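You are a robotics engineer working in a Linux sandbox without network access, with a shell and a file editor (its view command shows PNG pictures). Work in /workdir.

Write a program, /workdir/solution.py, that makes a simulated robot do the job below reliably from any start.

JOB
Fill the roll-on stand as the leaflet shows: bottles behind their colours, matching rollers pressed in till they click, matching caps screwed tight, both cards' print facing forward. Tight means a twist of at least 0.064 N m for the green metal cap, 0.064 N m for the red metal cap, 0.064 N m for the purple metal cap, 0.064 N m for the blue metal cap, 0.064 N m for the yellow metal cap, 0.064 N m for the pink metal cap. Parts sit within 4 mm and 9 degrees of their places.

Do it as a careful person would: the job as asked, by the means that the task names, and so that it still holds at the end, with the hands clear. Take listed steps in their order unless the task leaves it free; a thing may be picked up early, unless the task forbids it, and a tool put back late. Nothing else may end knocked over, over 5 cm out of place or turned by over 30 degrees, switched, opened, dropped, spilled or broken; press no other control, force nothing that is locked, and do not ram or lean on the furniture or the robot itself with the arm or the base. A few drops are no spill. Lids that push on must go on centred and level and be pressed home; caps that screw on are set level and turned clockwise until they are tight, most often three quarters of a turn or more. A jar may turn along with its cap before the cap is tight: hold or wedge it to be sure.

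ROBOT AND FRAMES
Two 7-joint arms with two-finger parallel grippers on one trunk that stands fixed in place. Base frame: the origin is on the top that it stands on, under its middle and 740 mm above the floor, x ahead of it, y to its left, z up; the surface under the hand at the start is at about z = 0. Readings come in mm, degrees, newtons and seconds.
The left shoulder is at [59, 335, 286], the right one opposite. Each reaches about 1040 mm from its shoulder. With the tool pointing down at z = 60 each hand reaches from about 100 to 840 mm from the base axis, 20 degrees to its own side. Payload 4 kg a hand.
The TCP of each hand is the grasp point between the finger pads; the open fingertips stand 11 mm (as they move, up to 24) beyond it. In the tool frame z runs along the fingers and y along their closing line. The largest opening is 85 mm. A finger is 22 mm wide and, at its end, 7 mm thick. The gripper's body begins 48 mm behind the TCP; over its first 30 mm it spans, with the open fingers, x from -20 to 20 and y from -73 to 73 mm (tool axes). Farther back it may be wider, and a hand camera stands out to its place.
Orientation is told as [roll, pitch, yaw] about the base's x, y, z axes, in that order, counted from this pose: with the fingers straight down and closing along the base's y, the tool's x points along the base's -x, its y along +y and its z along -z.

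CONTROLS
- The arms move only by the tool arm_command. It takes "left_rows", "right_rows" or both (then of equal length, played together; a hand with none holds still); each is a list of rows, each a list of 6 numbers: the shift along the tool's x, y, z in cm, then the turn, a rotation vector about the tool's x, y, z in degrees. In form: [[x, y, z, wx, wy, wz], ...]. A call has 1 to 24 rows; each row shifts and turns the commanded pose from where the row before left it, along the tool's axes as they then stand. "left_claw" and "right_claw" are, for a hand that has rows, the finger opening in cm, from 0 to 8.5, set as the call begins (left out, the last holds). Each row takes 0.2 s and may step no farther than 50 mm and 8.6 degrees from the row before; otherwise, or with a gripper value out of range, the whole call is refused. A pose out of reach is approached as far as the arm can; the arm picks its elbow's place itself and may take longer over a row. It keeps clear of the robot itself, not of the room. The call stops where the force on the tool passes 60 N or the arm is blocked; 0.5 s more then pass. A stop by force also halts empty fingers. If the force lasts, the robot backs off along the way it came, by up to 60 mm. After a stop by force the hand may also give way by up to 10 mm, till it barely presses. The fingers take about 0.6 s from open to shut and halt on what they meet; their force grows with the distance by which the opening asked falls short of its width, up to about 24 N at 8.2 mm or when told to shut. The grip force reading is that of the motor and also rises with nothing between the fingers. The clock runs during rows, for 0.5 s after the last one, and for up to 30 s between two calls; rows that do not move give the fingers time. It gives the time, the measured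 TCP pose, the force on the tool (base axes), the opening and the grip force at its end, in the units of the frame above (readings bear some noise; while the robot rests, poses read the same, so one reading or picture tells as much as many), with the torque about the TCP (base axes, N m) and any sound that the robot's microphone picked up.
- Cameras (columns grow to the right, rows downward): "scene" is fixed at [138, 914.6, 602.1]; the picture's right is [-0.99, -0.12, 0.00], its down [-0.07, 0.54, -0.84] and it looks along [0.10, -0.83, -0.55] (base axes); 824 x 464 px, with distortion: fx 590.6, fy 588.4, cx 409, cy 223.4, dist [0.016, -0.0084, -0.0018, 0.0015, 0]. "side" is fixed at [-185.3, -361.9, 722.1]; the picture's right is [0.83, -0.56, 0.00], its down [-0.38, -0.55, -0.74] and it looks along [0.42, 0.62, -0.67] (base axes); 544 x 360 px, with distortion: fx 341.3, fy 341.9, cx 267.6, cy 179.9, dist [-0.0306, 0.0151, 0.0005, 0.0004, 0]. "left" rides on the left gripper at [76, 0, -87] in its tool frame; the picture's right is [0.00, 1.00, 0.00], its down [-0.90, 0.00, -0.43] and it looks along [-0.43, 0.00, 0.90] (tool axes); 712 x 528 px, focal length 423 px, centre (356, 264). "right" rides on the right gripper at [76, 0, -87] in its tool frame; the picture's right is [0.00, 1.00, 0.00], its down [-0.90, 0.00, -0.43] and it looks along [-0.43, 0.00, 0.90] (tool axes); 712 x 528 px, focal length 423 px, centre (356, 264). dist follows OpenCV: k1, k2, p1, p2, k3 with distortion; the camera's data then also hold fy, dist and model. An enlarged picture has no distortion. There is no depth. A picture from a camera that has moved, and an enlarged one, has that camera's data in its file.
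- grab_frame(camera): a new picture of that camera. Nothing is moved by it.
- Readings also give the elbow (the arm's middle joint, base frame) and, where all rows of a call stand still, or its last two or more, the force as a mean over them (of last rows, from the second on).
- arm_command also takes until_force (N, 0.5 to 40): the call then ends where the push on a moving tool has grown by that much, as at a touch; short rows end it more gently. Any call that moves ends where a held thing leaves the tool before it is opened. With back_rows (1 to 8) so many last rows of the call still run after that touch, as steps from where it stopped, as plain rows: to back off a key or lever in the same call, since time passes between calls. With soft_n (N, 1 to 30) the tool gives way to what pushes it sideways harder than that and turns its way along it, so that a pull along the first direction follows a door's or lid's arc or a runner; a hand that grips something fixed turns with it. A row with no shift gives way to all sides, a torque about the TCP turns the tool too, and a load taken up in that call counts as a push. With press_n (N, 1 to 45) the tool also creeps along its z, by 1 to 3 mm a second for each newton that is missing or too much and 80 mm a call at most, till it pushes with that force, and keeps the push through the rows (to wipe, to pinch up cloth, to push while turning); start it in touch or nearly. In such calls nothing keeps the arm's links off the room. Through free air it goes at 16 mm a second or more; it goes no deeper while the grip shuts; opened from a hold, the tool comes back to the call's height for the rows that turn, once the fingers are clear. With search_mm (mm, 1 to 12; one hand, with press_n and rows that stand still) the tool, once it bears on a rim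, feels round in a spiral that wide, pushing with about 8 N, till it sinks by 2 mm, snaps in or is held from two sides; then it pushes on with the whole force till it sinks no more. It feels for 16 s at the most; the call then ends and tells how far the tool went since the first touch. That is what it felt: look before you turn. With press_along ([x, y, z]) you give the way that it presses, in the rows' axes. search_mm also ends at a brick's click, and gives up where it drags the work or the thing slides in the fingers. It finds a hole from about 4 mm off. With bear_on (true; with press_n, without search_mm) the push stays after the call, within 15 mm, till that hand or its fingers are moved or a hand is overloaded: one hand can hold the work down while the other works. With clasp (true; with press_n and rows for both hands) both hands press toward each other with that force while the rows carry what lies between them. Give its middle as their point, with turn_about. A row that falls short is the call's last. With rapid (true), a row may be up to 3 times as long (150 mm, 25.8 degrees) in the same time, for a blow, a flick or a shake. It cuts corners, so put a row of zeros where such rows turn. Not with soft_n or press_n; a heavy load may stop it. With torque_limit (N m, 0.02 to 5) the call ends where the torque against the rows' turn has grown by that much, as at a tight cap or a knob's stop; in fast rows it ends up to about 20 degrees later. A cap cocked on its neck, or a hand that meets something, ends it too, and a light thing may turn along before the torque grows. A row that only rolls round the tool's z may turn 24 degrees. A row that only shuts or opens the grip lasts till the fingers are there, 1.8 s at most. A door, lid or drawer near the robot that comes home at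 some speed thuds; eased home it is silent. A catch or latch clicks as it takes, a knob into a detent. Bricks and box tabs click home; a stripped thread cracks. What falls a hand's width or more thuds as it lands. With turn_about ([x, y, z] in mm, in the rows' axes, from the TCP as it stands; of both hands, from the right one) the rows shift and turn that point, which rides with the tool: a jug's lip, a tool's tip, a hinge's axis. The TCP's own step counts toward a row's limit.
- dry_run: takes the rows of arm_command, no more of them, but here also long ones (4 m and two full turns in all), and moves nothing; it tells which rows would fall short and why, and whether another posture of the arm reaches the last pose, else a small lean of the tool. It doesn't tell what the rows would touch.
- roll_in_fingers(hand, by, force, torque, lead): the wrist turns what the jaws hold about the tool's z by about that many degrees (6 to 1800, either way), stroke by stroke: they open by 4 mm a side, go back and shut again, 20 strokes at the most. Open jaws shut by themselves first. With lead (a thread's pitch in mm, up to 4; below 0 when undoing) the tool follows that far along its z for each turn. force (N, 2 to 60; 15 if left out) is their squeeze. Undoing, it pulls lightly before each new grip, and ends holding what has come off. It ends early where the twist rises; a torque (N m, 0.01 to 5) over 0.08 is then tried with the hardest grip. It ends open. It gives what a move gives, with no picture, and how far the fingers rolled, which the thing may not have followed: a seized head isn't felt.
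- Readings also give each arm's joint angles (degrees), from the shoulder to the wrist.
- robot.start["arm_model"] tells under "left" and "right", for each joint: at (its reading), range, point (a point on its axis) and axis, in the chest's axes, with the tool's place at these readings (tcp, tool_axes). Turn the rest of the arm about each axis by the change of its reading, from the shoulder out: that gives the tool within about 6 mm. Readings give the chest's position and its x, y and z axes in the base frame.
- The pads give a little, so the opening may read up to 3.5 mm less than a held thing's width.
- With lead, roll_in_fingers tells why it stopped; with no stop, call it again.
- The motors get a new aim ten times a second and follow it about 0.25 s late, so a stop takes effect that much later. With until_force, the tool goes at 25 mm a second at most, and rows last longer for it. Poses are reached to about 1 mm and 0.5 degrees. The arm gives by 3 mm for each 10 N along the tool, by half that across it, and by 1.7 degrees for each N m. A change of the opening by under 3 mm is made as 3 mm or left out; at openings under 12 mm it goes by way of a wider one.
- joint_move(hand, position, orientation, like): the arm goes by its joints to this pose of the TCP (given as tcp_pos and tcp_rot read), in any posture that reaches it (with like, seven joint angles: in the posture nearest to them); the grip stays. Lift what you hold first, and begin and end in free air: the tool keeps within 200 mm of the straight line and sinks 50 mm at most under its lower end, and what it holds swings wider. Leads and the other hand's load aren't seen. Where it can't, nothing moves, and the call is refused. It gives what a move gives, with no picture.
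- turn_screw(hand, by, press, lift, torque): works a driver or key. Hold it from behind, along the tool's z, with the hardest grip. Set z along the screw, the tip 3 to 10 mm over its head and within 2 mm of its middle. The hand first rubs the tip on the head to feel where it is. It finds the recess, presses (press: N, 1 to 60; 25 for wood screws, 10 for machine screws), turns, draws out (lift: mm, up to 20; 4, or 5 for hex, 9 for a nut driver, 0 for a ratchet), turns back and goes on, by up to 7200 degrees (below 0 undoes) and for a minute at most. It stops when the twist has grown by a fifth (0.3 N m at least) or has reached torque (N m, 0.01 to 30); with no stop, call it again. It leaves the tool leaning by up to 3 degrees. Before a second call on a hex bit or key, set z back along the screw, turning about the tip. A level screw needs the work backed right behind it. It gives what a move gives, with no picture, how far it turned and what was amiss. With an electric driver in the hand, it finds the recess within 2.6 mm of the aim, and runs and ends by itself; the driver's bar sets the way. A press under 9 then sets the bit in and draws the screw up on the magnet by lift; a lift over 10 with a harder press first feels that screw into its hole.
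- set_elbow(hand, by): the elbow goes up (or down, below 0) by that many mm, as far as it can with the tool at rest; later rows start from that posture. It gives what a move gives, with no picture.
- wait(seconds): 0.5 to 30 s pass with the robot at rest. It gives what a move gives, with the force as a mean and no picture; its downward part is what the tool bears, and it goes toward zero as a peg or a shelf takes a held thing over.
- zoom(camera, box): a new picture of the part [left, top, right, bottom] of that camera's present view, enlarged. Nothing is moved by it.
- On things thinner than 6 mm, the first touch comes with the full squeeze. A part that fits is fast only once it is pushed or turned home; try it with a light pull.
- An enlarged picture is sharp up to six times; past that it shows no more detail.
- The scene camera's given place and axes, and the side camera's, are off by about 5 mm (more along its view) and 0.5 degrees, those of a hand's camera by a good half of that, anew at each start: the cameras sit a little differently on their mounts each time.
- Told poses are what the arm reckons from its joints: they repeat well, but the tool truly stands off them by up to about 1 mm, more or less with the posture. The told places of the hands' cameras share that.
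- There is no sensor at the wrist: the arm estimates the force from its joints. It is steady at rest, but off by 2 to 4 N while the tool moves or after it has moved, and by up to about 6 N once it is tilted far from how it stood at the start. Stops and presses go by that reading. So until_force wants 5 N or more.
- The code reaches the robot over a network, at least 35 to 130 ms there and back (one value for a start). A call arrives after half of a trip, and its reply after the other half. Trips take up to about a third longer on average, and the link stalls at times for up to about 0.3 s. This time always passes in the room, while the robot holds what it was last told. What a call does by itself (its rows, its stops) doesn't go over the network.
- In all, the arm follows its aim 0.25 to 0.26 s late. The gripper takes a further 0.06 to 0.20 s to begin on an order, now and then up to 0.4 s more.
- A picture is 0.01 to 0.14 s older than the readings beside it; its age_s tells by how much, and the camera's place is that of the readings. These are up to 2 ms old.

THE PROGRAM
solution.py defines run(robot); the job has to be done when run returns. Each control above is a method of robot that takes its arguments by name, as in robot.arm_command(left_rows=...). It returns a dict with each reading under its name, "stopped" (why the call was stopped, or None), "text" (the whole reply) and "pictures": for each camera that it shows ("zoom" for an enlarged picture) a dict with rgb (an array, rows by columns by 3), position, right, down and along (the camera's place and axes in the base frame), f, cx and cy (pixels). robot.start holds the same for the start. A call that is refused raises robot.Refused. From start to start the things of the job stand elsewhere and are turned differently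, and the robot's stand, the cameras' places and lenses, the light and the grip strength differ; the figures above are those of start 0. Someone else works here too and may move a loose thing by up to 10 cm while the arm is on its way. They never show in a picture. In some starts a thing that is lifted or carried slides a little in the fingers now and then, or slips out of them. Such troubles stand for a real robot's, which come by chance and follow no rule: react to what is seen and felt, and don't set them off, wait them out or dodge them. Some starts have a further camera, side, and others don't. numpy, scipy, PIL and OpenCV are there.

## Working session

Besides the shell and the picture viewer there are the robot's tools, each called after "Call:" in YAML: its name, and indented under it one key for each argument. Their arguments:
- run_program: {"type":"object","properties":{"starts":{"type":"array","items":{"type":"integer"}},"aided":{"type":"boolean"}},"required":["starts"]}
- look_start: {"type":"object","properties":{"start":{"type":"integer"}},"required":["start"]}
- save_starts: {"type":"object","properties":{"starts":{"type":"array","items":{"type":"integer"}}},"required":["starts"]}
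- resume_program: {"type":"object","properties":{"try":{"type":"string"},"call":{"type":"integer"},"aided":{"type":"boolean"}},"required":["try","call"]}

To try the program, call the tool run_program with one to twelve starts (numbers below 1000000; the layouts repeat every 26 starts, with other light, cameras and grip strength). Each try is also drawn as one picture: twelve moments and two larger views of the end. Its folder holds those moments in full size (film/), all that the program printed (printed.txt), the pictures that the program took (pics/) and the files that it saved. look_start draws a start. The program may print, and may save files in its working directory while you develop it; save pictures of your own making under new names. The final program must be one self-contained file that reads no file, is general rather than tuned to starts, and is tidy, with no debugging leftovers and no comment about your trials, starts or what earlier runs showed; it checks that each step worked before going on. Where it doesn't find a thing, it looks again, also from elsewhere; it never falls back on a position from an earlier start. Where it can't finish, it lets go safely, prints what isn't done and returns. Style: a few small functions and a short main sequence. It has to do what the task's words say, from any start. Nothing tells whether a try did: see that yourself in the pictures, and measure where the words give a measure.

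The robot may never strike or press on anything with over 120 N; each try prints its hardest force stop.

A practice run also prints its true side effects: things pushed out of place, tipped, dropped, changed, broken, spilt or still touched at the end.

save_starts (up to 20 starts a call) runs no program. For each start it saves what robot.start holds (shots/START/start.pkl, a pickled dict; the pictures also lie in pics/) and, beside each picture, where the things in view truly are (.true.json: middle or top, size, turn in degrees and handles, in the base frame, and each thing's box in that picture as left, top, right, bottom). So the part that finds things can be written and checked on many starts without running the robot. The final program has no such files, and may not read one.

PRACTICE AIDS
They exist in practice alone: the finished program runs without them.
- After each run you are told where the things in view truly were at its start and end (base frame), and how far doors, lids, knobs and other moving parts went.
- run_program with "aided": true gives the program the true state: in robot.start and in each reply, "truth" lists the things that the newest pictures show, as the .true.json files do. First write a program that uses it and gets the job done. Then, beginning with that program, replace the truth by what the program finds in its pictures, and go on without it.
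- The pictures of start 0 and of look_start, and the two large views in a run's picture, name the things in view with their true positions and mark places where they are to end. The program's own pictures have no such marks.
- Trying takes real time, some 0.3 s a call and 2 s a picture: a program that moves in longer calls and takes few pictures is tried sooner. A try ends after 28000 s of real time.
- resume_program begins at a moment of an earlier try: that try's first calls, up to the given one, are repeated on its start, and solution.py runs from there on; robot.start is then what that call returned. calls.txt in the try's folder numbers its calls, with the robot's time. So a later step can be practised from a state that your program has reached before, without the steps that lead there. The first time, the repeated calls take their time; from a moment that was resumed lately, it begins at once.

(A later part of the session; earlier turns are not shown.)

```bash
cd /workdir; cat src/c_*.py src/f_*.py
```

```text
# ---------------------------------------------------------------- pictures

DIRECTIONS = np.array([heading(a)[:2] for a in range(0, 360, 15)])


class Camera:
    """What is learnt about a camera: its colour cast and how far it sits off its told place."""

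    def __init__(self, name, picture):
        self.name, self.f, self.size = name, picture["f"], np.array(picture["rgb"].shape[1::-1])
        pixels = picture["rgb"][::4, ::4].reshape(-1, 3).astype(float)
        top = pixels.max(1)
        grey = pixels[(np.ptp(pixels, axis=1) < 0.2 * top) & (top > 50) & (top < 245)]
        self.gains = np.median(grey.mean(1, keepdims=True) / grey, 0).astype(np.float32)
        self.offset = np.eye(4)


class View:
    """One picture, kept as the outlines of its coloured patches."""

    def __init__(self, camera, picture, slip=0.0):
        self.camera, self.f = camera, picture["f"]
        self.centre, self.size = np.array([picture["cx"], picture["cy"]]), np.array(picture["rgb"].shape[1::-1])
        u, _, vt = np.linalg.svd(np.c_[picture["right"], picture["down"], picture["along"]])
        self.told = shift(*(picture["position"] - slip))
        self.told[:3, :3] = u @ vt
        smooth = cv2.GaussianBlur(picture["rgb"].astype(np.float32), (0, 0), 0.7)
        hue, saturation, value = cv2.split(cv2.cvtColor(smooth * camera.gains, cv2.COLOR_RGB2HSV))
        self.patches, self.value = {}, np.clip(value, 0, 255).astype(np.uint8)
        for colour, (middle, width, least) in HUES.items():
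            mask = (np.abs(wrap(hue - middle)) < width) & (saturation > least) & (saturation * value > 18)
            found = cv2.findContours(mask.astype(np.uint8), cv2.RETR_EXTERNAL, cv2.CHAIN_APPROX_NONE)[0]
            self.patches[colour] = [c[:, 0] + 0.5 for c in found if cv2.contourArea(c) >= 4]

    @property
    def pose(self):
        return self.told @ self.camera.offset

    def project(self, points):
        pose = self.pose
        local = (points - pose[:3, 3]) @ pose[:3, :3]
        return local[..., :2] / np.maximum(local[..., 2:], 1.0) * self.f + self.centre

    def lift(self, pixels, height):
        """Where the rays through these pixels come down to a height."""
        pose = self.pose
        rays = np.c_[(pixels - self.centre) / self.f, np.ones(len(pixels))] @ pose[:3, :3].T
        return pose[:3, 3] + rays * ((height - pose[2, 3]) / np.minimum(rays[:, 2], -0.02))[:, None]

    def spots(self, colour, height):
        """Middle and area of each patch of a colour, taken to lie level at a height."""
        spots = []
        for patch in self.patches[colour]:
            hull = cv2.convexHull(self.lift(patch, height)[:, :2].astype(np.float32))
            m = cv2.moments(hull)
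            if m["m00"] > 0:
                spots.append((m["m10"] / m["m00"], m["m01"] / m["m00"], m["m00"]))
        return np.reshape(spots, (-1, 3))

    def outline(self, kind, pose):
        """A kind's pieces at a pose. Of a bottle's label only what faces the camera shows."""
        if kind is not BOTTLE:
            return apply(pose, kind.pieces)
        rays = apply(inv(pose), self.pose[:3, 3]) - BAND
        facing = (rays * BAND_NORMALS).sum(1) / norm(rays, axis=1)
        return apply(pose, [np.where(facing[:, None] > 0.03, BAND, BAND[facing.argmax()])])

    def extents(self, shape):
        """How far each convex piece (a set of points) reaches in each direction of the picture."""
        return (self.project(shape) @ DIRECTIONS.T).max(1)

    def scale(self, shape):
        """Pixels per mm at the pieces."""
        return self.f / max((shape.mean((0, 1)) - self.told[:3, 3]) @ self.told[:3, 2], 1.0)

    def measure(self, shape, colours, slack):
        """The extents of the colours within slack of the pieces; NaN where they run on beyond."""
        seen = np.full((len(shape), len(DIRECTIONS)), np.nan)
        limits, speck = self.extents(shape) + slack * self.scale(shape) + 3, 12 * self.scale(shape) ** 2
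        for i, colour in enumerate(colours):
            pixels = np.vstack([p for p in self.patches[colour] if cv2.contourArea(np.float32(p)) > speck] + [np.zeros((0, 2))])
            reach = pixels @ DIRECTIONS.T
            near = (reach <= limits[i]).all(1)
            if near.sum() >= 6:
                pixels, reach = pixels[near], reach[near]
                cut = (reach > limits[i] - 1.5).any(1) | (pixels < 2).any(1) | (pixels > self.size - 2).any(1)
                seen[i] = np.where(cut[reach.argmax(0)], np.nan, reach.max(0) + 0.5)
        return seen

    def share(self, shape, colours, tolerance=0.8):
        """How much of the pieces' outline the picture bears out."""
        off = self.extents(shape) - self.measure(shape, colours, tolerance + 2)
        return np.mean(abs(np.nan_to_num(off, nan=1e9)) < tolerance * self.scale(shape) + 0.7)


def fit(shape, colours, guess, spread, views, slacks=(8, 3, 1.5)):
    """Fits shape(x, view), one convex piece per colour, to the outlines in the views.

    Returns x and, for each view, the share of the shape's outline that the picture bears out.
    """
    guess = x = np.array(guess, float)

    def costs(x, seen, tolerance):
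        shapes = [shape(x, view) for view in views]
        off = np.nan_to_num([(view.extents(p) - s) / (tolerance * view.scale(p) + 0.7)
                             for view, p, s in zip(views, shapes, seen)]).ravel()
        return np.r_[np.sign(off) * np.sqrt(np.log1p(off ** 2)), (x - guess) / spread]

    for slack in slacks:
        seen = [view.measure(shape(x, view), colours, slack) for view in views]
        x = least_squares(costs, x, args=(seen, slack / 5), method="lm", xtol=1e-4, ftol=1e-4).x
    return x, np.array([view.share(shape(x, view), colours) for view in views])


def refit(thing, pose, views, spread=(4, 4, 0.2, 10), slacks=(8, 3, 1.5)):
    """The pose, shifted and turned about the vertical, that fits the views, and their shares."""
    def moved(x):
        return nudged(pose, x[:3], turn(z=x[3]))

    x, shares = fit(lambda x, view: view.outline(thing.kind, moved(x)), thing.colours, np.zeros(4), spread, views, slacks)
    return moved(x), shares


def right_way_round(thing, pose, view):
    """A lying part's pose, end for end if the finer shape of its outline is better met so."""
    def misfit(pose):
        shape = view.outline(thing.kind, pose)
        off = (view.extents(shape) - view.measure(shape, thing.colours, 2)) / view.scale(shape)
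        return np.minimum(abs(np.nan_to_num(off, nan=1)), 1).mean()

    fits = [refit(thing, pose @ turn(y=a), [view], (4, 4, 0.3, 10), (6, 2, 1)) for a in (0, 180)]
    return min(fits, key=lambda f: misfit(f[0]))


def find_pattern(marks, views):
    """The pose that lays six marks, one of each colour, on the patches of a view, and that view; or None."""
    best, found = 3.3, None
    for view in views:
        spots = [view.spots(colour, mark[2]) for colour, mark in zip(COLOURS, marks)]
        spots = [s[(s[:, 2] > 90) & (s[:, 2] < 1300), :2] for s in spots]
        for i, j in combinations(range(6), 2):
            for a, b in product(spots[i], spots[j]):
                if abs(norm(a - b) - norm((marks[i] - marks[j])[:2])) < 6:
                    yaw = bearing(b - a) - bearing(marks[j] - marks[i])
                    turned = apply(turn(z=yaw), marks)[:, :2]
                    origin = (a + b - turned[i] - turned[j]) / 2
                    gaps = np.array([norm(s - m - origin, axis=1).min(initial=99) for s, m in zip(spots, turned)])
                    hits = np.maximum(1 - (gaps / 6) ** 2, 0).sum()
                    if hits > best:
                        best, found = hits, (place(*origin, 0, yaw), [view])
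    return found


def find_by_colours(thing, views):
    """The pose of a thing that bears a piece of each colour, or None."""
    found = find_pattern(thing.kind.pieces.mean(1), views)
    return found and refit(thing, *found)[0]


def sightings(thing, views, allowed):
    """Poses at which the views show the thing, each with a score that takes two views to pass 0.6."""
    shape = thing.kind.pieces
    size = norm(np.ptp(shape[0], axis=0))
    for height, pitch in thing.kind.rests:
        middle = shift(*-(shape[0].min(0) + shape[0].max(0)) / 2)
        level = height - (turn(y=pitch) @ middle)[2, 3]
        spots = [view.spots(thing.colours[0], level) for view in views]
        spots = [s[(s[:, 2] > size ** 2 / 14) & (s[:, 2] < size ** 2), :2] for s in spots]
        if thing.kind is BOTTLE:
            rays = [s - view.pose[:2, 3] for view, s in zip(views, spots)]
            spots = [s + 6 * r / norm(r, axis=1, keepdims=True) for s, r in zip(spots, rays)]
        tried, reach = [], 4 + size / 10
        for spot in np.vstack(spots):
            near = [(view, s[norm(s - spot, axis=1).argmin()]) for view, s in zip(views, spots)
                    if norm(s - spot, axis=1).min(initial=99) < reach]
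            if allowed(spot) and all(norm(spot - other) > reach for other in tried):
                tried.append(spot)
                seen_by, centre = [view for view, _ in near], np.median([s for _, s in near], 0)
                poses = [place(*centre, level, yaw, pitch) @ middle for yaw in range(0, 360, 15)]
                pose = max(poses, key=lambda p: sum(view.share(view.outline(thing.kind, p), thing.colours, 2) for view in seen_by))
                pose, shares = refit(thing, pose, seen_by, slacks=(5, 2))
                yield np.sort(shares)[-2:].sum() / 2 + 0.03 * (shares > 0.6).sum(), pose


# ---------------------------------------------------------------- finding the things

# Spots of the workplace in the leaflet's frame, each with the side from which it is looked at.
OVERVIEW = [(270, -130, -90), (20, -130, -90), (-230, -110, -90), (-230, -300, 60), (20, -330, 90), (270, -320, 120)]
CLOSER = [(x, y, side + x / 3) for side in (0, 180) for x, y in grid(range(-300, 401, 175), (-90, -340))]
FARTHER = [(340, 120, -100), (-320, 120, -80), (580, -120, -160), (580, -380, 170), (-540, -120, -20), (-540, -380, 10),
           (250, -540, 90), (-200, -540, 90), (600, 120, -130), (-600, 120, -50)]


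class Scene(Cell):
    """Finds the things of the job and keeps track of them."""

    def __init__(self, robot):
        self.stand = Thing(STAND, *COLOURS, name="stand")
        self.leaflet = Thing(LEAFLET, *COLOURS, name="leaflet")
        self.holder = Thing(HOLDER, "yellow", "wood", name="card holder")
        self.bottles, self.rollers, self.caps = (
            [Thing(kind, colour, seat=shift(*POCKETS[colour], height)) for colour in COLOURS]
            for kind, height in ((BOTTLE, 41.5), (ROLLER, 80), (CAP, 83)))
        self.cards = [Thing(HEADER, name="header card", base=self.holder, local=shift(0, 17, 80), seat=shift(0, 55.5, 83)),
                      Thing(PRICE, "yellow", name="price card", base=self.holder, local=shift(0, -17, 32), seat=shift(0, -60, 35))]
        self.parts = self.bottles + self.rollers + self.caps
        self.loose = [self.holder, Thing(RACK, "wood")] + self.parts
        super().__init__(robot, [self.stand, self.leaflet] + self.loose + self.cards)
        self.first_views = [View(Camera(name, p), p) for name, p in robot.start["pictures"].items()]

    def may_lie_at(self, spot, area):
        """Whether a spot is in an area of the table, and neither under the leaflet nor on the stand."""
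        bench, stand = (apply(inv(thing.pose), (*spot, 0))[:2] for thing in (self.leaflet, self.stand))
        inside = (area[0] < bench).all() and (bench < area[1]).all()
        return inside and (bench[1] < 0 or abs(bench[0]) > 210) and (abs(stand) > (80, 68)).any()

    def views_of(self, spots, distance):
        for x, y, side in spots:
            arm = self.face((x, y, 0), distance, slant=40, side=side)
            if arm:
                yield arm.panorama()

    def on_bench(self, spots):
        pose = self.leaflet.pose
        return [(*apply(pose, (x, y, 0))[:2], side + bearing(pose[:3, 0])) for x, y, side in spots]

    def mind_neighbours(self):
        """Keeps out of the neighbours' room, except close round the things found in the workplace."""
        beside = balls(apply(self.leaflet.pose, BESIDE[:, :3]), BESIDE[:, 3])
        ours = np.vstack([NO_BALLS] + [thing.solid() for thing in self.loose if thing.pose is not None]) * (1, 1, 0, 1)
        self.fixed = np.vstack([ROBOT] + [ball for ball in beside if gap(ours, ball[None] * (1, 1, 0, 1)) > 25])

    def find_furniture(self):
        """Finds the stand and the leaflet, looking round from high up if need be."""
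        self.floor, views = 315, self.first_views
        for arm in self.arms:
            arm.straighten()
        more = self.views_of(grid((300, 450), (0, -400, 300), (180,)), 600)
        while views:
            for thing in (self.stand, self.leaflet):
                if thing.pose is None:
                    thing.put(find_by_colours(thing, views))
            if self.stand.pose is not None and self.leaflet.pose is not None:
                return True
            views = list(islice(more, 1))
        return False

    def calibrate(self, arm):
        """Finds how the camera sits on the hand, by rolling the hand round above the stand's labels."""
        middle = self.stand.pose[:3, 3] + STAND_TOP * UP
        for tilt in (0, 20, -20, 35):
            axis = place(*middle, bearing(arm.shoulder - middle), tilt)
            poses = [axis @ place(0, 0, height, spin) @ DOWN for height, spin in
                     ((180, -110), (180, 0), (180, 110), (85, 110), (85, 0), (85, -110))]
            if all(arm.elbow_for(pose) is not None for pose in poses):
                break
        views = [arm.picture(self.stand.points(), 12) for pose in poses if self.travel(arm, pose)]
        stand = find_by_colours(self.stand, views[-1:])
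        if len(views) < 4 or stand is None:
            return False

        def shape(x, view):
            sag = x[9:].reshape(-1, 3)[views.index(view)]
            remount = view.pose @ inv(shift(*x[3:6]) @ turn(*x[6:9])) @ inv(view.pose)
            return apply(remount @ shift(*sag) @ stand @ place(x[0], x[1], 0, x[2]), LABELS)

        spread = [9, 9, 9, 3, 3, 3, 0.5, 0.5, 0.5] + [0.15] * 3 * len(views)
        x, shares = fit(shape, COLOURS, np.zeros(len(spread)), spread, views, (14, 6, 3, 1.5))
        note('calibrate', arm.side, x[:9].round(2).tolist(), x[9:].round(1).tolist(), shares.round(2).tolist())
        self.stand.put(stand @ place(x[0], x[1], 0, x[2]))
        if shares.min() > 0.4:
            arm.camera.offset = arm.camera.offset @ shift(*x[3:6]) @ turn(*x[6:9])
        return shares.min() > 0.4

    def locate(self, thing, views, more, area=WORKPLACE):
        """Finds a thing in the views; looks closer at what might be it, and takes more views."""
        checked = []
        while True:
            found = sorted(sightings(thing, views, lambda spot: self.may_lie_at(spot, area)), key=lambda f: -f[0])
            note('locate', thing.name, [(round(float(s), 2), p[:2, 3].round().tolist()) for s, p in found[:3]])
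            if found and found[0][0] > (0.6 if len(thing.colours) > 1 else 0.75):
                thing.put(found[0][1])
                return True
            doubtful = [pose for score, pose in found if score > 0.25 and len(checked) < 6
                        and sum(norm(pose[:2, 3] - spot) < 25 for spot in checked) < 2]
            if doubtful:
                pose = doubtful[0]
                checked.append(pose[:2, 3])
                side = bearing(-pose[:3, 1]) + 60 * (len(checked) % 2) - 30
                arm = self.face(apply(pose, thing.kind.pieces), 280, slant=36, side=side, through=[self.holder] + self.cards)
                views += [arm.picture(apply(pose, thing.kind.pieces), 40)] if arm else []
            elif fresh := list(islice(more, 1)):
                views += fresh
            else:
                return False

    def survey(self):
        if not self.find_furniture():
            return False
        self.floor = 175
        self.mind_neighbours()
        views = list(self.views_of(self.on_bench(OVERVIEW), 450))
        for thing in (self.stand, self.leaflet):
            pose = find_by_colours(thing, views)
            if pose is not None:
                thing.put(refit(thing, pose, views)[0])
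        more = self.views_of(self.on_bench(CLOSER), 360)
        self.locate(self.holder, views, more)
        self.floor = 75
        self.ready = [arm for arm in self.arms if self.calibrate(arm) or self.calibrate(arm)]
        for thing in self.loose[1:] if self.ready else ():
            self.locate(thing, views, more)
        self.floor = 0
        self.mind_neighbours()
        return bool(self.ready)

    def look_for(self, thing):
        """Finds a thing anew: first round the spot where it was last, then all over the table."""
        thing.put(None)
        self.floor, side = 110 if thing is self.stand else 75, bearing(-self.leaflet.pose[:3, 1])
        more = chain(self.views_of([(*thing.last_seen[:2], side + a) for a in (40, -60, 160)], 330),
                     self.views_of(self.on_bench(OVERVIEW + FARTHER + CLOSER), 400))
        found = any(map(self.find_stand, more)) if thing is self.stand else self.locate(thing, list(islice(more, 2)), more, TABLE)
        self.floor = 0
        self.mind_neighbours()
        return found

    def check(self, arm, thing):
        """Takes a thing's exact place from where the camera is; False if it isn't about there."""
        view = arm.picture(thing.points(), 14)
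        lying = abs(thing.pose[2, 2]) < 0.5 and thing.kind is not BOTTLE
        pose, (share,) = right_way_round(thing, thing.pose, view) if lying else refit(thing, thing.pose, [view])
        note('check', thing.name, pose[:3, 3], (pose - thing.pose)[:3, 3], rotation_vector(pose @ inv(thing.pose)), round(share, 2))
        if share > 0.5:
            thing.put(above(pose, thing.pose[2, 3] - pose[2, 3]))
        return share > 0.5

    def inspect(self, thing):
        """Has a close look at a thing, and looks for it if it has gone."""
        for _ in range(3):
            if thing.pose is not None:
                side = bearing(-thing.pose[:3, 1]) if thing is self.holder else None
                slant = 32 if thing.kind in (BOTTLE, HOLDER) else 12
                arm = self.face(thing.points(), 240, slant=slant, side=side, through=[thing] + self.cards * (thing is self.holder))
                if arm is None or self.check(arm, thing):
                    return True
            if not self.look_for(thing):
                return False
        return False

    def fit_stand(self, view, pose, doubt):
        """Takes the stand's exact place from its labels and bottles; False if it isn't about at the pose."""
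        bottles = [bottle for bottle in self.bottles if bottle.base is self.stand]
        colours = COLOURS + tuple(bottle.colours[0] for bottle in bottles)

        def shape(x, view):
            stand = nudged(pose, x[:3], turn(z=x[3]))
            return pieces(*apply(stand, LABELS), *(view.outline(BOTTLE, stand @ b.local)[0] for b in bottles))

        x, _ = fit(shape, colours, np.zeros(4), (doubt, doubt, 0.12, doubt), [view], (3.3 * doubt, 2, 1))
        shares = sorted(view.share(piece[None], [colour]) for piece, colour in zip(shape(x, view), colours))
        note('stand', x, round(np.mean(shares[-3:]), 2))
        if found := np.mean(shares[-3:]) > 0.35:
            self.stand.put(nudged(pose, x[:3] * (1, 1, 0), turn(z=x[3])))
        return found

    def find_stand(self, view):
        """Finds the stand in a view by the pattern of its labels, or of its labels and caps."""
        labels = LABELS.mean(1)
        tops = np.array([cap.local[:3, 3] if cap.base else label for cap, label in zip(self.caps, labels)])
        guesses = (find_pattern(marks, [view]) for marks in (labels, tops))
        return any(self.fit_stand(view, guess[0], 3) for guess in guesses if guess)

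    def check_stand(self, arm):
        """Makes sure of the stand's place from where the camera is."""
        view = arm.picture(self.stand.points(), 16)
        return self.fit_stand(view, self.stand.pose, 1.5) or self.fit_stand(view, self.stand.pose, 4)

    def in_seat(self, arm, thing):
        """Whether a thing shows where it was put, from where the camera is or else from elsewhere."""
        others = (self.face(thing.points(), 240, slant=slant, through=self.stack(thing)) for slant in (30, 15))
        for arm in filter(None, chain([arm], others)):
            pose, (share,) = refit(thing, thing.pose, [arm.picture(thing.points(), 14)], (1, 1, 1, 5))
            note('seated', thing.name, (pose - thing.pose)[:3, 3], round(share, 2))
            if share > 0.2:
                return True
        return False

    def stack(self, thing):
        """The thing and the parts of its colour in the stand."""
        return [thing] + [part for part in self.parts if part.base is self.stand and part.colours == thing.colours]
```

```bash
cd /workdir; cat dev/mock.py dev/st.py dev/w3.py dev/why.py dev/res.py dev/ed.py; ls runs | tail -20; ls runs/032_start28
```

```text
"""offline planner test: kinematics only"""
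from lib import *
import lib,pickle,time,re
LOG=[]
def note(*a): LOG.append(' '.join(map(str,a)))
lib.note=note; lib.true_in_hand=lambda *a:''; lib.true_turn=lambda *a:''; lib.save=lambda *a:None; lib.moment=lambda *a:''; lib.TILTS=(0,-18,-27); lib.PUSH=5; lib.LAST=.1
def logged(job,step,t):
    note('=====',step.__name__,t.name); return step(t)
lib.logged=logged
class Mock:
    def __init__(s,n):
        s.Refused=KeyError; s.start=pickle.load(open(f'/workdir/shots/{n}/start.pkl','rb')); s.t=0; s.worst=999; s.rolls=0; s.raises=0
    def bind(s,job):
        s.job=job; s.A={a.side:a for a in job.arms}; s.q={k:np.array(a.joints,float) for k,a in s.A.items()}; s.P={k:a.pose@TO_TCP for k,a in s.A.items()}; s.w={k:85 for k in s.A}
    def fk(s,k,q):
        m=s.A[k].model; T=shift(z=286)
        for p,ax,an in zip(m['point'],m['axis'],q-m['at']): T=T@shift(*p)@turn(*ax/norm(ax)*an)@shift(*-p)
        T0=shift(*m['tcp']); T0[:3,:3]=m['tool_axes'].T; return T@T0
    def ik(s,k,q,G,null=None):
        for _ in range(3):
            C=s.fk(k,q); pts,ax=s.A[k].skeleton(q); J=np.c_[np.cross(ax,pts[7]-pts[:7])*np.pi/180,ax].T
            q=q+np.linalg.pinv(J)@np.r_[(G-C)[:3,3],rotation_vector(G@inv(C))]
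        return q
    def sim(s,k,rows,real):
        q,P=s.q[k],s.P[k]; ok=True; R=s.A[k].model['range']
        for r in rows:
            r=np.array(r); n=int(max(norm(r[:3])/5,norm(r[3:])/9))+1; P0=P
            for i in range(1,n+1):
                P=P0@shift(*r[:3]*10*i/n)@turn(*r[3:]*i/n); q=s.ik(k,q,P)
                if (q<R[:,0]).any() or (q>R[:,1]).any(): ok=False; s.why=q.round()
                if real:
                    L=links(s.A[k].shoulder,s.A[k].skeleton(q)[0][3],P@inv(TO_TCP),0)
                    o=s.job.other(s.A[k]); g=min(gap(L[:14],s.job.leaflet.solid()) if s.job.leaflet.pose is not None else 999,gap(L,o.body())+20)
                    if g<10: note('CLOSE',k,round(g),round(gap(L,o.body())),q.round())
                    s.worst=min(s.worst,g)
        if real:
            s.q[k],s.P[k]=q,P; s.t+=.2*len(rows)+.6
            if not ok: note('LIMIT',k,s.why)
        return ok
    def reply(s,text=''):
        r=dict(text=text,stopped=None,time=s.t)
        for k in s.A:
            M=s.P[k]@inv(DOWN); r[k+'_tcp_pos']=M[:3,3]
            r[k+'_tcp_rot']=np.degrees([np.arctan2(M[2,1],M[2,2]),-np.arcsin(M[2,0]),np.arctan2(M[1,0],M[0,0])])
            r[k+'_contact_force']=[0,0,0]; r[k+'_opening']=s.w[k]; r[k+'_joint angles']=s.q[k]; r[k+'_elbow']=s.A[k].skeleton(s.q[k])[0][3]
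        return r
    def arm_command(s,**a):
        k='left' if 'left_rows' in a else 'right'; s.sim(k,a[k+'_rows'],1)
        if k+'_claw' in a: s.w[k]=a[k+'_claw']*10 or s.A[k].width
        return s.reply('snap')
    def dry_run(s,**a):
        k='left' if 'left_rows' in a else 'right'; ok=s.sim(k,a[k+'_rows'],0)
        if not ok: note('dry',s.why)
        return dict(text='' if ok else 'fall short')
    def set_elbow(s,hand,by):
        q=s.q[hand]; s.t+=1.8; s.raises+=1
        for _ in range(80):
            pts,ax=s.A[hand].skeleton(q); n=np.linalg.svd(np.c_[np.cross(ax,pts[7]-pts[:7])*np.pi/180,ax].T)[2][-1]*3
            c=max((q+n,q-n),key=lambda c:s.A[hand].skeleton(c)[0][3,2]); R=s.A[hand].model['range']
            if s.A[hand].skeleton(c)[0][3,2]<=pts[3,2]+.02 or (c<R[:,0]).any() or (c>R[:,1]).any(): break
            q=s.ik(hand,c,s.P[hand])
        s.q[hand]=q; return s.reply()
    def joint_move(s,hand,position,orientation,like):
        G=place(*position,orientation[2])@DOWN; q=np.array(like)
        for _ in range(3): q=s.ik(hand,q,G)
        s.q[hand],s.P[hand]=q,G; return s.reply()
    def roll_in_fingers(s,hand,by,**k):
        s.sim(hand,[[0,0,0,0,0,by]],1); s.t+=5; s.w[hand]=28; return s.reply('rose to the torque')
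def setup(n,seed=0):
    R=Mock(n); job=Job(R); R.bind(job); rng=np.random.default_rng(seed+n)
    fs=sorted(f for f in glob.glob(f'/workdir/runs/*_start*/found.pkl') if int(re.search(r'start(\d+)',f)[1])%26==n and f>'/workdir/runs/027')
    if fs:
        F=pickle.load(open(fs[-1],'rb'))['poses']
        for t in [job.stand,job.leaflet]+job.loose: t.put(F[t.name])
        for t in job.parts:
            while t.pose is None:
                p=apply(job.leaflet.pose,(rng.uniform(-250,350),rng.uniform(-380,-40),10))
                if gap(balls([p],0),job.solids())>28: h,pitch=t.kind.rests[rng.integers(len(t.kind.rests))]; t.put(place(*p[:2],h,rng.uniform(0,360),pitch))
    else:
        T=truth(n); job.leaflet.put(find_by_colours(job.leaflet,job.first_views)); job.stand.put(find_by_colours(job.stand,job.first_views))
        h=T['header card']; job.holder.put(place(*h['centre'][:2],0,h['yaw'])@shift(0,-17,0))
        for t in job.parts:
            x=T.get(t.name.replace('bottle','roll-on bottle').replace('roller','roller insert').replace('cap','metal cap'))
            if x: t.put(place(*x['centre'][:2],t.kind.rests[-1][0],x['yaw']-90,90) if x['tilt']>45 else place(*x['centre'][:2],t.kind.rests[0][0],x['yaw']))
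        for t in job.parts:
            while t.pose is None:
                p=apply(job.leaflet.pose,(rng.uniform(-250,350),rng.uniform(-380,-40),10))
                if gap(balls([p],0),job.solids())>28: h,pitch=t.kind.rests[rng.integers(len(t.kind.rests))]; t.put(place(*p[:2],h,rng.uniform(0,360),pitch))
    job.mind_neighbours(); job.check=lambda *a:True; job.check_stand=lambda *a:True; job.in_hand=lambda a,t,h:h
    job.lower=lambda arm,hand,d:(arm.move([hand]),0)[1]
    for a in job.arms: a.picture=lambda *a:None; a.straighten()
    job.look_for=lambda *a:False; job.in_seat=lambda *a:True
    lib.refit=lambda t,p,*a:(p,np.ones(1))
    return R,job
if __name__=='__main__':
    import io,contextlib
    for n in map(int,sys.argv[1:]):
        LOG.clear(); t=time.time(); lib.refit=refit; R,job=setup(n); b=io.StringIO()
        with contextlib.redirect_stdout(b): print('bad',job.fill())
        c=lambda w:sum(l.startswith(w) for l in LOG)
        print(n,b.getvalue().strip(),'t',round(R.t),'worst',round(R.worst),'plans',c('plan'),'noway',c('no way'),'dry',c('dry'),'limit',c('LIMIT'),'raises',R.raises,'cpu',round(time.time()-t),flush=True)
        open(f'/tmp/mock{n}.log','w').write('\n'.join(LOG))
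from why import *
def at_state(run,state):
    n=int(run.split('start')[1]); lib.refit=refit
    R=Mock(n%26); R.start=pickle.load(open(f'/workdir/runs/{run}/start.pkl','rb')); job=Job(R); R.bind(job)
    st=pickle.load(open(f'/workdir/runs/{run}/{state}.pkl','rb')); names={t.name:t for t in job.things}
    for t in job.things: b,t.local,t.last_seen=st['things'][t.name]; t.base=b and names[b]
    job.mind_neighbours(); job.check=lambda *a:True; job.check_stand=lambda *a:True; job.in_hand=lambda a,t,h:h
    job.lower=lambda arm,hand,d:(arm.move([hand]),0)[1]; job.look_for=lambda *a:False; job.in_seat=lambda *a:True
    for a in job.arms: a.picture=lambda *a:None; a.straighten()
    return R,job,names
def state_of(run,what,k=0):
    L=open(f'/workdir/runs/{run}/log.txt').read().split('\n'); I=[i for i,l in enumerate(L) if '===== '+what in l]
    return 'state'+L[I[k]+1].split()[-1]
if __name__=='__main__':
  for run,name in (('032_start30','header card'),('032_start42','pink roller'),('032_start47','yellow bottle')):
    R,job,N=at_state(run,state_of(run,'deliver '+name)); t=N[name]; tell(job,t); print('  seat'); tell(job,t,job.seat(t))
from st import *
def setarm(R,job,side,q,w):
    a=[a for a in job.arms if a.side==side][0]; R.q[side]=np.array(q,float); R.P[side]=R.fk(side,R.q[side]); R.w[side]=w; a.read(R.reply()); a.aim=a.pose; a.claw=w; return a
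def lastq(run,upto,side):
    q=None
    for l in open(f'/workdir/runs/{run}/log.txt'):
        if upto in l: break
        m=re.search(r'\] (arm_c|set_e|roll_|joint) '+side[0]+r' .* w([\d.]+) J\[([^]]*)\]',l)
        if m: q=(list(map(float,m[3].split())),float(m[2]))
    return q
def restore(run,what,upto=None):
    R,job,N=at_state(run,state_of(run,what))
    for s in('left','right'): setarm(R,job,s,*lastq(run,upto or '===== '+what,s))
    return R,job,N
if __name__=='__main__':
    R,job,N=restore('032_start27','press green roller'); r,l=job.arms
    print('gap now',gap(r.body(),l.body()), r.posture(), l.posture())
    t=N['green roller']; goal=job.over(t,115,-123,0); path=job.route(l,goal,0,job.solids()); sw=np.vstack([l.body(p) for p in path[::-2]]); print('room',gap(r.body(),sw))
    S=np.vstack([job.solids(),l.body()]); print('first',job.clearance(r,r.pose,21,S),job.clearance(r,r.pose,21,job.solids()))
    for around in (-30,10,50):
        h=r.hand_at(-around,370,340,0,0,0); print(around,gap(r.body(h),sw),job.route(r,h,21,S) is not None, job.route(r,h,21,job.solids()) is not None)
    for k,p in enumerate(job.ways(r,r.posture(),h)):
        if k%9==0: print(k,[round(job.clearance(r,x,21,S)) for x in p[:14]])
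    R,job,N=restore('032_start30','deliver header card','dry_r l every row is in reach\nXX'); r,l=job.arms
    t=N['header card']; setarm(R,job,'left',[-20,12,-33,115,8,55,86],2.4); g=t.kind.grips
    grip=min(g,key=lambda g:norm(above(t.pose@g,45)-l.pose)); put=job.seat(t)@grip; load=t.solid(inv(grip)); S=job.solids(t)
    for hgt in (45,42,100):
        goal=above(put,hgt); print(hgt,'last',job.clearance(l,goal,2,S,load),'first',job.clearance(l,l.pose,2,S,load),[round(min(job.clearance(l,x,2,S,load) for x in p),1) for p in job.ways(l,l.posture(),goal)][:36])
from mock import *
from collections import Counter
def why(job,arm,hand,op,left,extra=None):
    if arm.elbow_for(hand) is None: return (-999,'reach')
    if max(abs(arm.posture(hand)[5]),abs(arm.twist(hand)))>163: return (-999,'spin')
    best=[]
    for t in job.things+[None]+['x']*(extra is not None):
        if t in left or (isinstance(t,Thing) and t.pose is None): continue
        best.append((round(min(job.clearance(arm,above(hand,h),op,job.fixed if t is None else extra if t=='x' else t.solid()) for h in(0,20,45))),'robot' if t is None else 'busy' if t=='x' else t.name))
    b=min(best); return b if b[0]>-999 else (-999,'floor/reach')
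def tell(job,t,pose=None):
    print(t.name,t.pose[:3,3].round(),'bench',apply(inv(job.leaflet.pose),t.pose[:3,3]).round(),'axis',t.pose[:3,2])
    for arm in job.arms:
        r=[]
        for gi,g in enumerate(t.kind.grips):
            for i in range(t.kind.turns):
                h=(t.pose if pose is None else pose)@turn(z=360*i/t.kind.turns)@g
                if abs(h[2,1])<.2 and h[2,2]<-.5: r.append((*why(job,arm,h,t.kind.opening(g)+14,[t]),gi))
        print('  ',arm.side,sorted(r)[::-1][:4],dict(Counter(x[1] for x in r if x[0]==-999)))
if __name__=='__main__':
    for a in sys.argv[1:]:
        n,name=a.split(':'); lib.refit=refit; R,job=setup(int(n)); t=[t for t in job.things if t.name==name.replace('_',' ')][0]
        for x in job.parts+job.cards:
            if x is t: break
            x.put(job.seat(x),job.stand)
        print(n,end=' '); tell(job,t); print('   stand',job.stand.pose[:2,3],round(bearing(job.stand.pose[:3,0])))

def resumed(robot, run, state):
    """a Job as it stood at a saved moment"""
    import pickle
    st=pickle.load(open(f'/workdir/runs/{run}/{state}.pkl','rb')); now=robot.start
    n=int(run.split('start')[1])
    first=pickle.load(open(f'/workdir/runs/{run}/start.pkl','rb')) if __import__('os').path.exists(f'/workdir/runs/{run}/start.pkl') else pickle.load(open(f'/workdir/shots/{n}/start.pkl','rb'))
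    robot.start=first; job=Job(robot); names={t.name:t for t in job.things}
    for a in job.arms:
        a.read(now); a.aim=a.pose; a.claw=a.opening; a.camera.offset=st['off'][a.side]; a.slip=st['slip'][a.side]
        if 'aim' in st: a.aim,a.claw=st['aim'][a.side]
    if 'things' in st:
        for t in job.things: b,t.local,t.last_seen=st['things'][t.name]; t.base=b and names[b]
        job.ready=[a for a in job.arms if a.side in st['ready']]
    else:
        for t in [job.stand,job.leaflet]+job.loose: t.put(st['poses'][t.name])
    job.mind_neighbours()
    return job
def sub(p,*pairs):
    p='/workdir/'+p; s=open(p).read()
    for a,b in pairs:
        assert s.count(a)==1,(p,a,s.count(a)); s=s.replace(a,b)
    open(p,'w').write(s)
def between(p,a,b,new):
    p='/workdir/'+p; s=open(p).read(); i=s.index(a); j=s.index(b,i) if b else len(s); open(p,'w').write(s[:i]+new+s[j:])
030_start22
030_start8
031_start10
031_start17
031_start21
031_start23
031_start24
031_start25
032_start27
032_start28
032_start29
032_start30
032_start31
032_start33
032_start35
032_start36
032_start42
032_start43
032_start47
032_start49
calls.txt
film
film.png
found.pkl
log.txt
pics
printed.txt
solution.py
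start.pkl
state1003.pkl
state1034.pkl
state1083.pkl
state1142.pkl
state1199.pkl
state1255.pkl
state1305.pkl
state1359.pkl
state1390.pkl
state230.pkl
state261.pkl
state296.pkl
state331.pkl
state417.pkl
state447.pkl
state478.pkl
state531.pkl
state562.pkl
state617.pkl
state668.pkl
state733.pkl
state786.pkl
state794.pkl
state800.pkl
state806.pkl
state812.pkl
state818.pkl
state824.pkl
state853.pkl
state913.pkl
state943.pkl
state973.pkl
```

```bash
cd /workdir; grep -n -A9 '===== press' runs/032_start28/log.txt | cut -c1-260 | head -70; grep -h 'pressed' runs/03[0-2]*/log.txt | awk '{print $(NF-2), $(NF-1), $NF}' | sort | uniq -c | sort -k2,3
```

```text
1006:   # ===== press green roller
1007-   # call 786
1008-[879.8] dry_r l every row is in reach
1009-[883.4] arm_c l n11 p[328.3 484.9 224.1] r[  -0.   -0. -130.] F0.2 w21.2 J[  3.   6.  37. 118.  -4.  58. -14.]  
1010-[883.4] dry_r r every row is in reach
1011-[886.8] arm_c r n14 p[261.5 183.3 139.5] r[  0.   0. -36.] F-0.6 w0.0 J[ 78.  42.  16.  79. -12.  61.  84.] {'right_claw': 0.0} 
1012-[886.8] zoom {'camera': 'right', 'box': [197, 0, 712, 382]}
1013-   # stand [-0.7 -0.8 -0.2 -0.1] 0.93
1014-[888.0] arm_c r n2 p[261.7 182.7 120.3] r[  0.   0. -37.] F-1.3 w0.0 J[ 77.  43.  16.  80. -13.  59.  84.]  
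1015-[890.5] arm_c r n10 p[262.7 184.9 111.6] r[  1.   0. -37.] F21.7 w0.0 J[ 77.  43.  15.  81. -13.  57.  85.] {'press_n': 21, 'press_along': [0.0, 0.0, 1.0]} 
--
1018:   # ===== press red roller
1019-   # call 794
1020-[891.2] dry_r r every row is in reach
1021-[893.3] arm_c r n5 p[222.2 210.6 138.5] r[ -0.  -0. -32.] F-0.7 w0.0 J[ 80.  43.  13.  75. -10.  63.  82.] {'right_claw': 0.0} 
1022-[893.3] zoom {'camera': 'right', 'box': [242, 64, 677, 387]}
1023-   # stand [ 0.  -0.3 -0.2 -0.1] 0.76
1024-[894.4] arm_c r n2 p[222.8 210.7 119.9] r[ -0.  -0. -32.] F-0.1 w0.0 J[ 81.  44.  14.  76. -11.  61.  84.]  
1025-[897.0] arm_c r n10 p[224.8 213.8 111.5] r[  1.   0. -32.] F20.2 w0.0 J[ 81.  45.  14.  77. -11.  59.  84.] {'press_n': 21, 'press_along': [0.0, 0.0, 1.0]} ['heard: snap']
1026-   # pressed red roller True 87.5 0
1027-[897.7] arm_c r n1 p[222.8 210.1 126.9] r[  0.  -0. -32.] F-1.8 w0.0 J[ 80.  44.  14.  76. -11.  61.  83.]  
1028:   # ===== press purple roller
1029-   # call 800
1030-[897.7] dry_r r every row is in reach
1031-[900.6] arm_c r n10 p[184.8 239.6 138.9] r[ 0.  0. 17.] F0.6 w0.0 J[ 78.  45.   2.  70.  -2.  65. 121.] {'right_claw': 0.0} 
1032-[900.6] zoom {'camera': 'right', 'box': [171, 210, 502, 455]}
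1033-   # stand [-0.5  0.  -0.2  0.3] 0.57
1034-[901.8] arm_c r n2 p[184.4 238.6 120.8] r[ 0.  0. 17.] F-1.4 w0.0 J[ 78.  46.   2.  71.  -1.  62. 121.]  
1035-[904.3] arm_c r n10 p[184.9 243.  111.4] r[ 1. -0. 18.] F20.4 w0.0 J[ 78.  47.   1.  72.  -1.  60. 121.] {'press_n': 21, 'press_along': [0.0, 0.0, 1.0]} ['heard: snap']
1036-   # pressed purple roller True 87.4 0
1037-[905.0] arm_c r n1 p[183.5 239.  127.7] r[ 0.  0. 18.] F-0.2 w0.0 J[ 78.  46.   1.  71.  -1.  63. 121.]  
1038:   # ===== press blue roller
1039-   # call 806
1040-[905.0] dry_r r every row is in reach
1041-[907.3] arm_c r n6 p[290.6 220.4 138.4] r[ 0. -0.  7.] F0.2 w0.0 J[ 69.  47.   3.  66.  -3.  67. 122.] {'right_claw': 0.0} 
1042-[907.3] zoom {'camera': 'right', 'box': [176, 0, 693, 383]}
1043-   # stand [ 0.7  0.4 -0.2 -0.3] 0.92
1044-[908.4] arm_c r n2 p[289.6 220.5 120.4] r[ 0. -0.  7.] F-2.6 w0.0 J[ 69.  48.   3.  68.  -2.  64. 122.]  
1045-[911.0] arm_c r n10 p[292.  224.7 111.2] r[ 1. -1.  7.] F21.6 w0.0 J[ 68.  49.   3.  68.  -2.  62. 122.] {'press_n': 21, 'press_along': [0.0, 0.0, 1.0]} ['heard: snap']
1046-   # pressed blue roller True 87.2 0
1047-[911.7] arm_c r n1 p[290.9 220.8 124.6] r[ 0. -0.  7.] F-1.7 w0.0 J[ 68.  48.   2.  68.  -2.  64. 121.]  
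1048:   # ===== press yellow roller
1049-   # call 812
1050-[911.7] dry_r r every row is in reach
1051-[913.7] arm_c r n5 p[251.  249.6 139.7] r[-0.  0. 12.] F-0.8 w0.0 J[ 72.  49.   0.  62.  -0.  70. 121.] {'right_claw': 0.0} 
1052-[913.7] zoom {'camera': 'right', 'box': [143, 55, 574, 375]}
1053-   # stand [-0.4 -0.2 -0.3  0.1] 0.92
1054-[914.8] arm_c r n2 p[251.8 249.2 120.4] r[-0.  0. 12.] F-1.8 w0.0 J[ 72.  50.   0.  63.  -0.  67. 120.]  
1055-[917.3] arm_c r n10 p[252.3 252.2 111.2] r[ 1. -0. 12.] F20.0 w0.0 J[ 72.  50.   0.  65.  -0.  64. 120.] {'press_n': 21, 'press_along': [0.0, 0.0, 1.0]} ['heard: snap']
1056-   # pressed yellow roller True 87.2 0
1057-[918.1] arm_c r n1 p[251.5 248.7 125.6] r[ 0.  0. 12.] F-2.2 w0.0 J[ 71.  50.  -0.  64.   0.  67. 120.]  
1058:   # ===== press pink roller
1059-   # call 818
1060-[918.1] dry_r r every row is in reach
1061-[919.9] arm_c r n5 p[212.2 278.1 139.6] r[-0.  0. 16.] F-0.3 w0.0 J[ 75.  52.  -2.  57.   2.  72. 119.] {'right_claw': 0.0} 
1062-[919.9] zoom {'camera': 'right', 'box': [95, 130, 473, 410]}
1063-   # stand [-0.4  0.4 -0.2  0.1] 0.76
1064-[921.0] arm_c r n2 p[212.5 278.1 120.1] r[ 0.  0. 16.] F-0.4 w0.0 J[ 75.  52.  -2.  59.   2.  68. 119.]  
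1065-[923.6] arm_c r n10 p[214.  282.2 111.5] r[ 1. -1. 16.] F20.6 w0.0 J[ 75.  53.  -2.  59.   2.  67. 119.] {'press_n': 21, 'press_along': [0.0, 0.0, 1.0]} ['heard: snap']
1066-   # pressed pink roller True 87.5 0
1067-[924.3] arm_c r n1 p[212.5 277.9 123.5] r[ 0. -0. 16.] F-1.3 w0.0 J[ 75.  52.  -3.  59.   2.  69. 119.]  
      2 False 74.4 0
      3 False 74.6 0
      1 False 74.8 0
      1 False 74.9 0
      2 False 75.0 0
      2 False 75.1 0
      1 False 75.2 0
      1 False 75.6 15
      1 False 76.0 -15
      1 False 76.0 15
      1 False 76.2 -15
      1 False 76.3 15
      1 False 76.4 -15
      1 False 76.5 -15
      1 False 76.6 -15
      1 False 87.6 0
      1 False 93.6 0
      1 False 97.9 0
      2 True 87.2 0
      1 True 87.3 0
      8 True 87.4 0
     13 True 87.5 0
      7 True 87.6 0
     19 True 87.7 0
      8 True 87.8 0
      1 True 87.9 -15
     13 True 87.9 0
      2 True 88.0 0
      1 True 88.1 -15
      2 True 88.1 0
      2 True 88.2 0
      1 True 88.3 0
      1 roller True 87.2
      1 roller True 87.4
      2 roller True 88.1
      3 roller True 88.0
      4 roller True 87.1
      5 roller True 87.3
      6 roller True 87.6
      7 roller True 87.5
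     10 roller True 87.9
     13 roller True 87.8
     15 roller True 87.7
```

```bash
cd /workdir; grep -h '# rolled' runs/032*/log.txt | awk '{print $3,$4}' | sort -n | uniq -c | tr '\n' ';'; echo; grep -n -A60 '===== screw' runs/032_start47/log.txt | grep '#' | cut -c1-150 | grep -v 'call' | awk '/=====|screw|stroke (6[5-9]|7|8)|stand/' | awk '!/stand/ || (($0 ~ /[1-9][0-9]?\.[0-9]? *\]/))' | head -50
```

```text
      3 19.0 True;     57 20.0 True;      1 21.0 True;      1 25.0 True;      2 26.0 True;      1 35.0 True;
1554:   # ===== screw green cap
1558-   # screw green cap right 10 -18
1609-   # stroke 690 0.7 [ 0.4 -0.3  0.4] (80.0, 107.0, -97.0, -97.0)
1626:   # ===== screw red cap
1630-   # screw red cap right 10 0
1632-   # stand [-3.   1.7  0.  -2.7] 0.21
1633-   # stand [-12.6  13.2   0.  -19.7] 0.79
1682-   # stroke 690 0.7 [ 1.  -0.5  0.4] (84.0, 166.0, 150.0, -116.0)
1703:   # ===== screw purple cap
1707-   # screw purple cap right 10 0
1758-   # stroke 690 0.7 [ 0.4  0.1 -0.5] 
1778:   # ===== screw blue cap
1782-   # screw blue cap right 7 -18
1792-   # stroke 86 0.7 [0.3 0.9 0.9] 
1863:   # ===== screw pink cap
1867-   # screw pink cap right 10 -18
1869-   # stand [-0.5 -0.7  0.1 -2. ] 0.67
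1921-   # stroke 690 0.7 [-0.3  0.1  0.7] 
```

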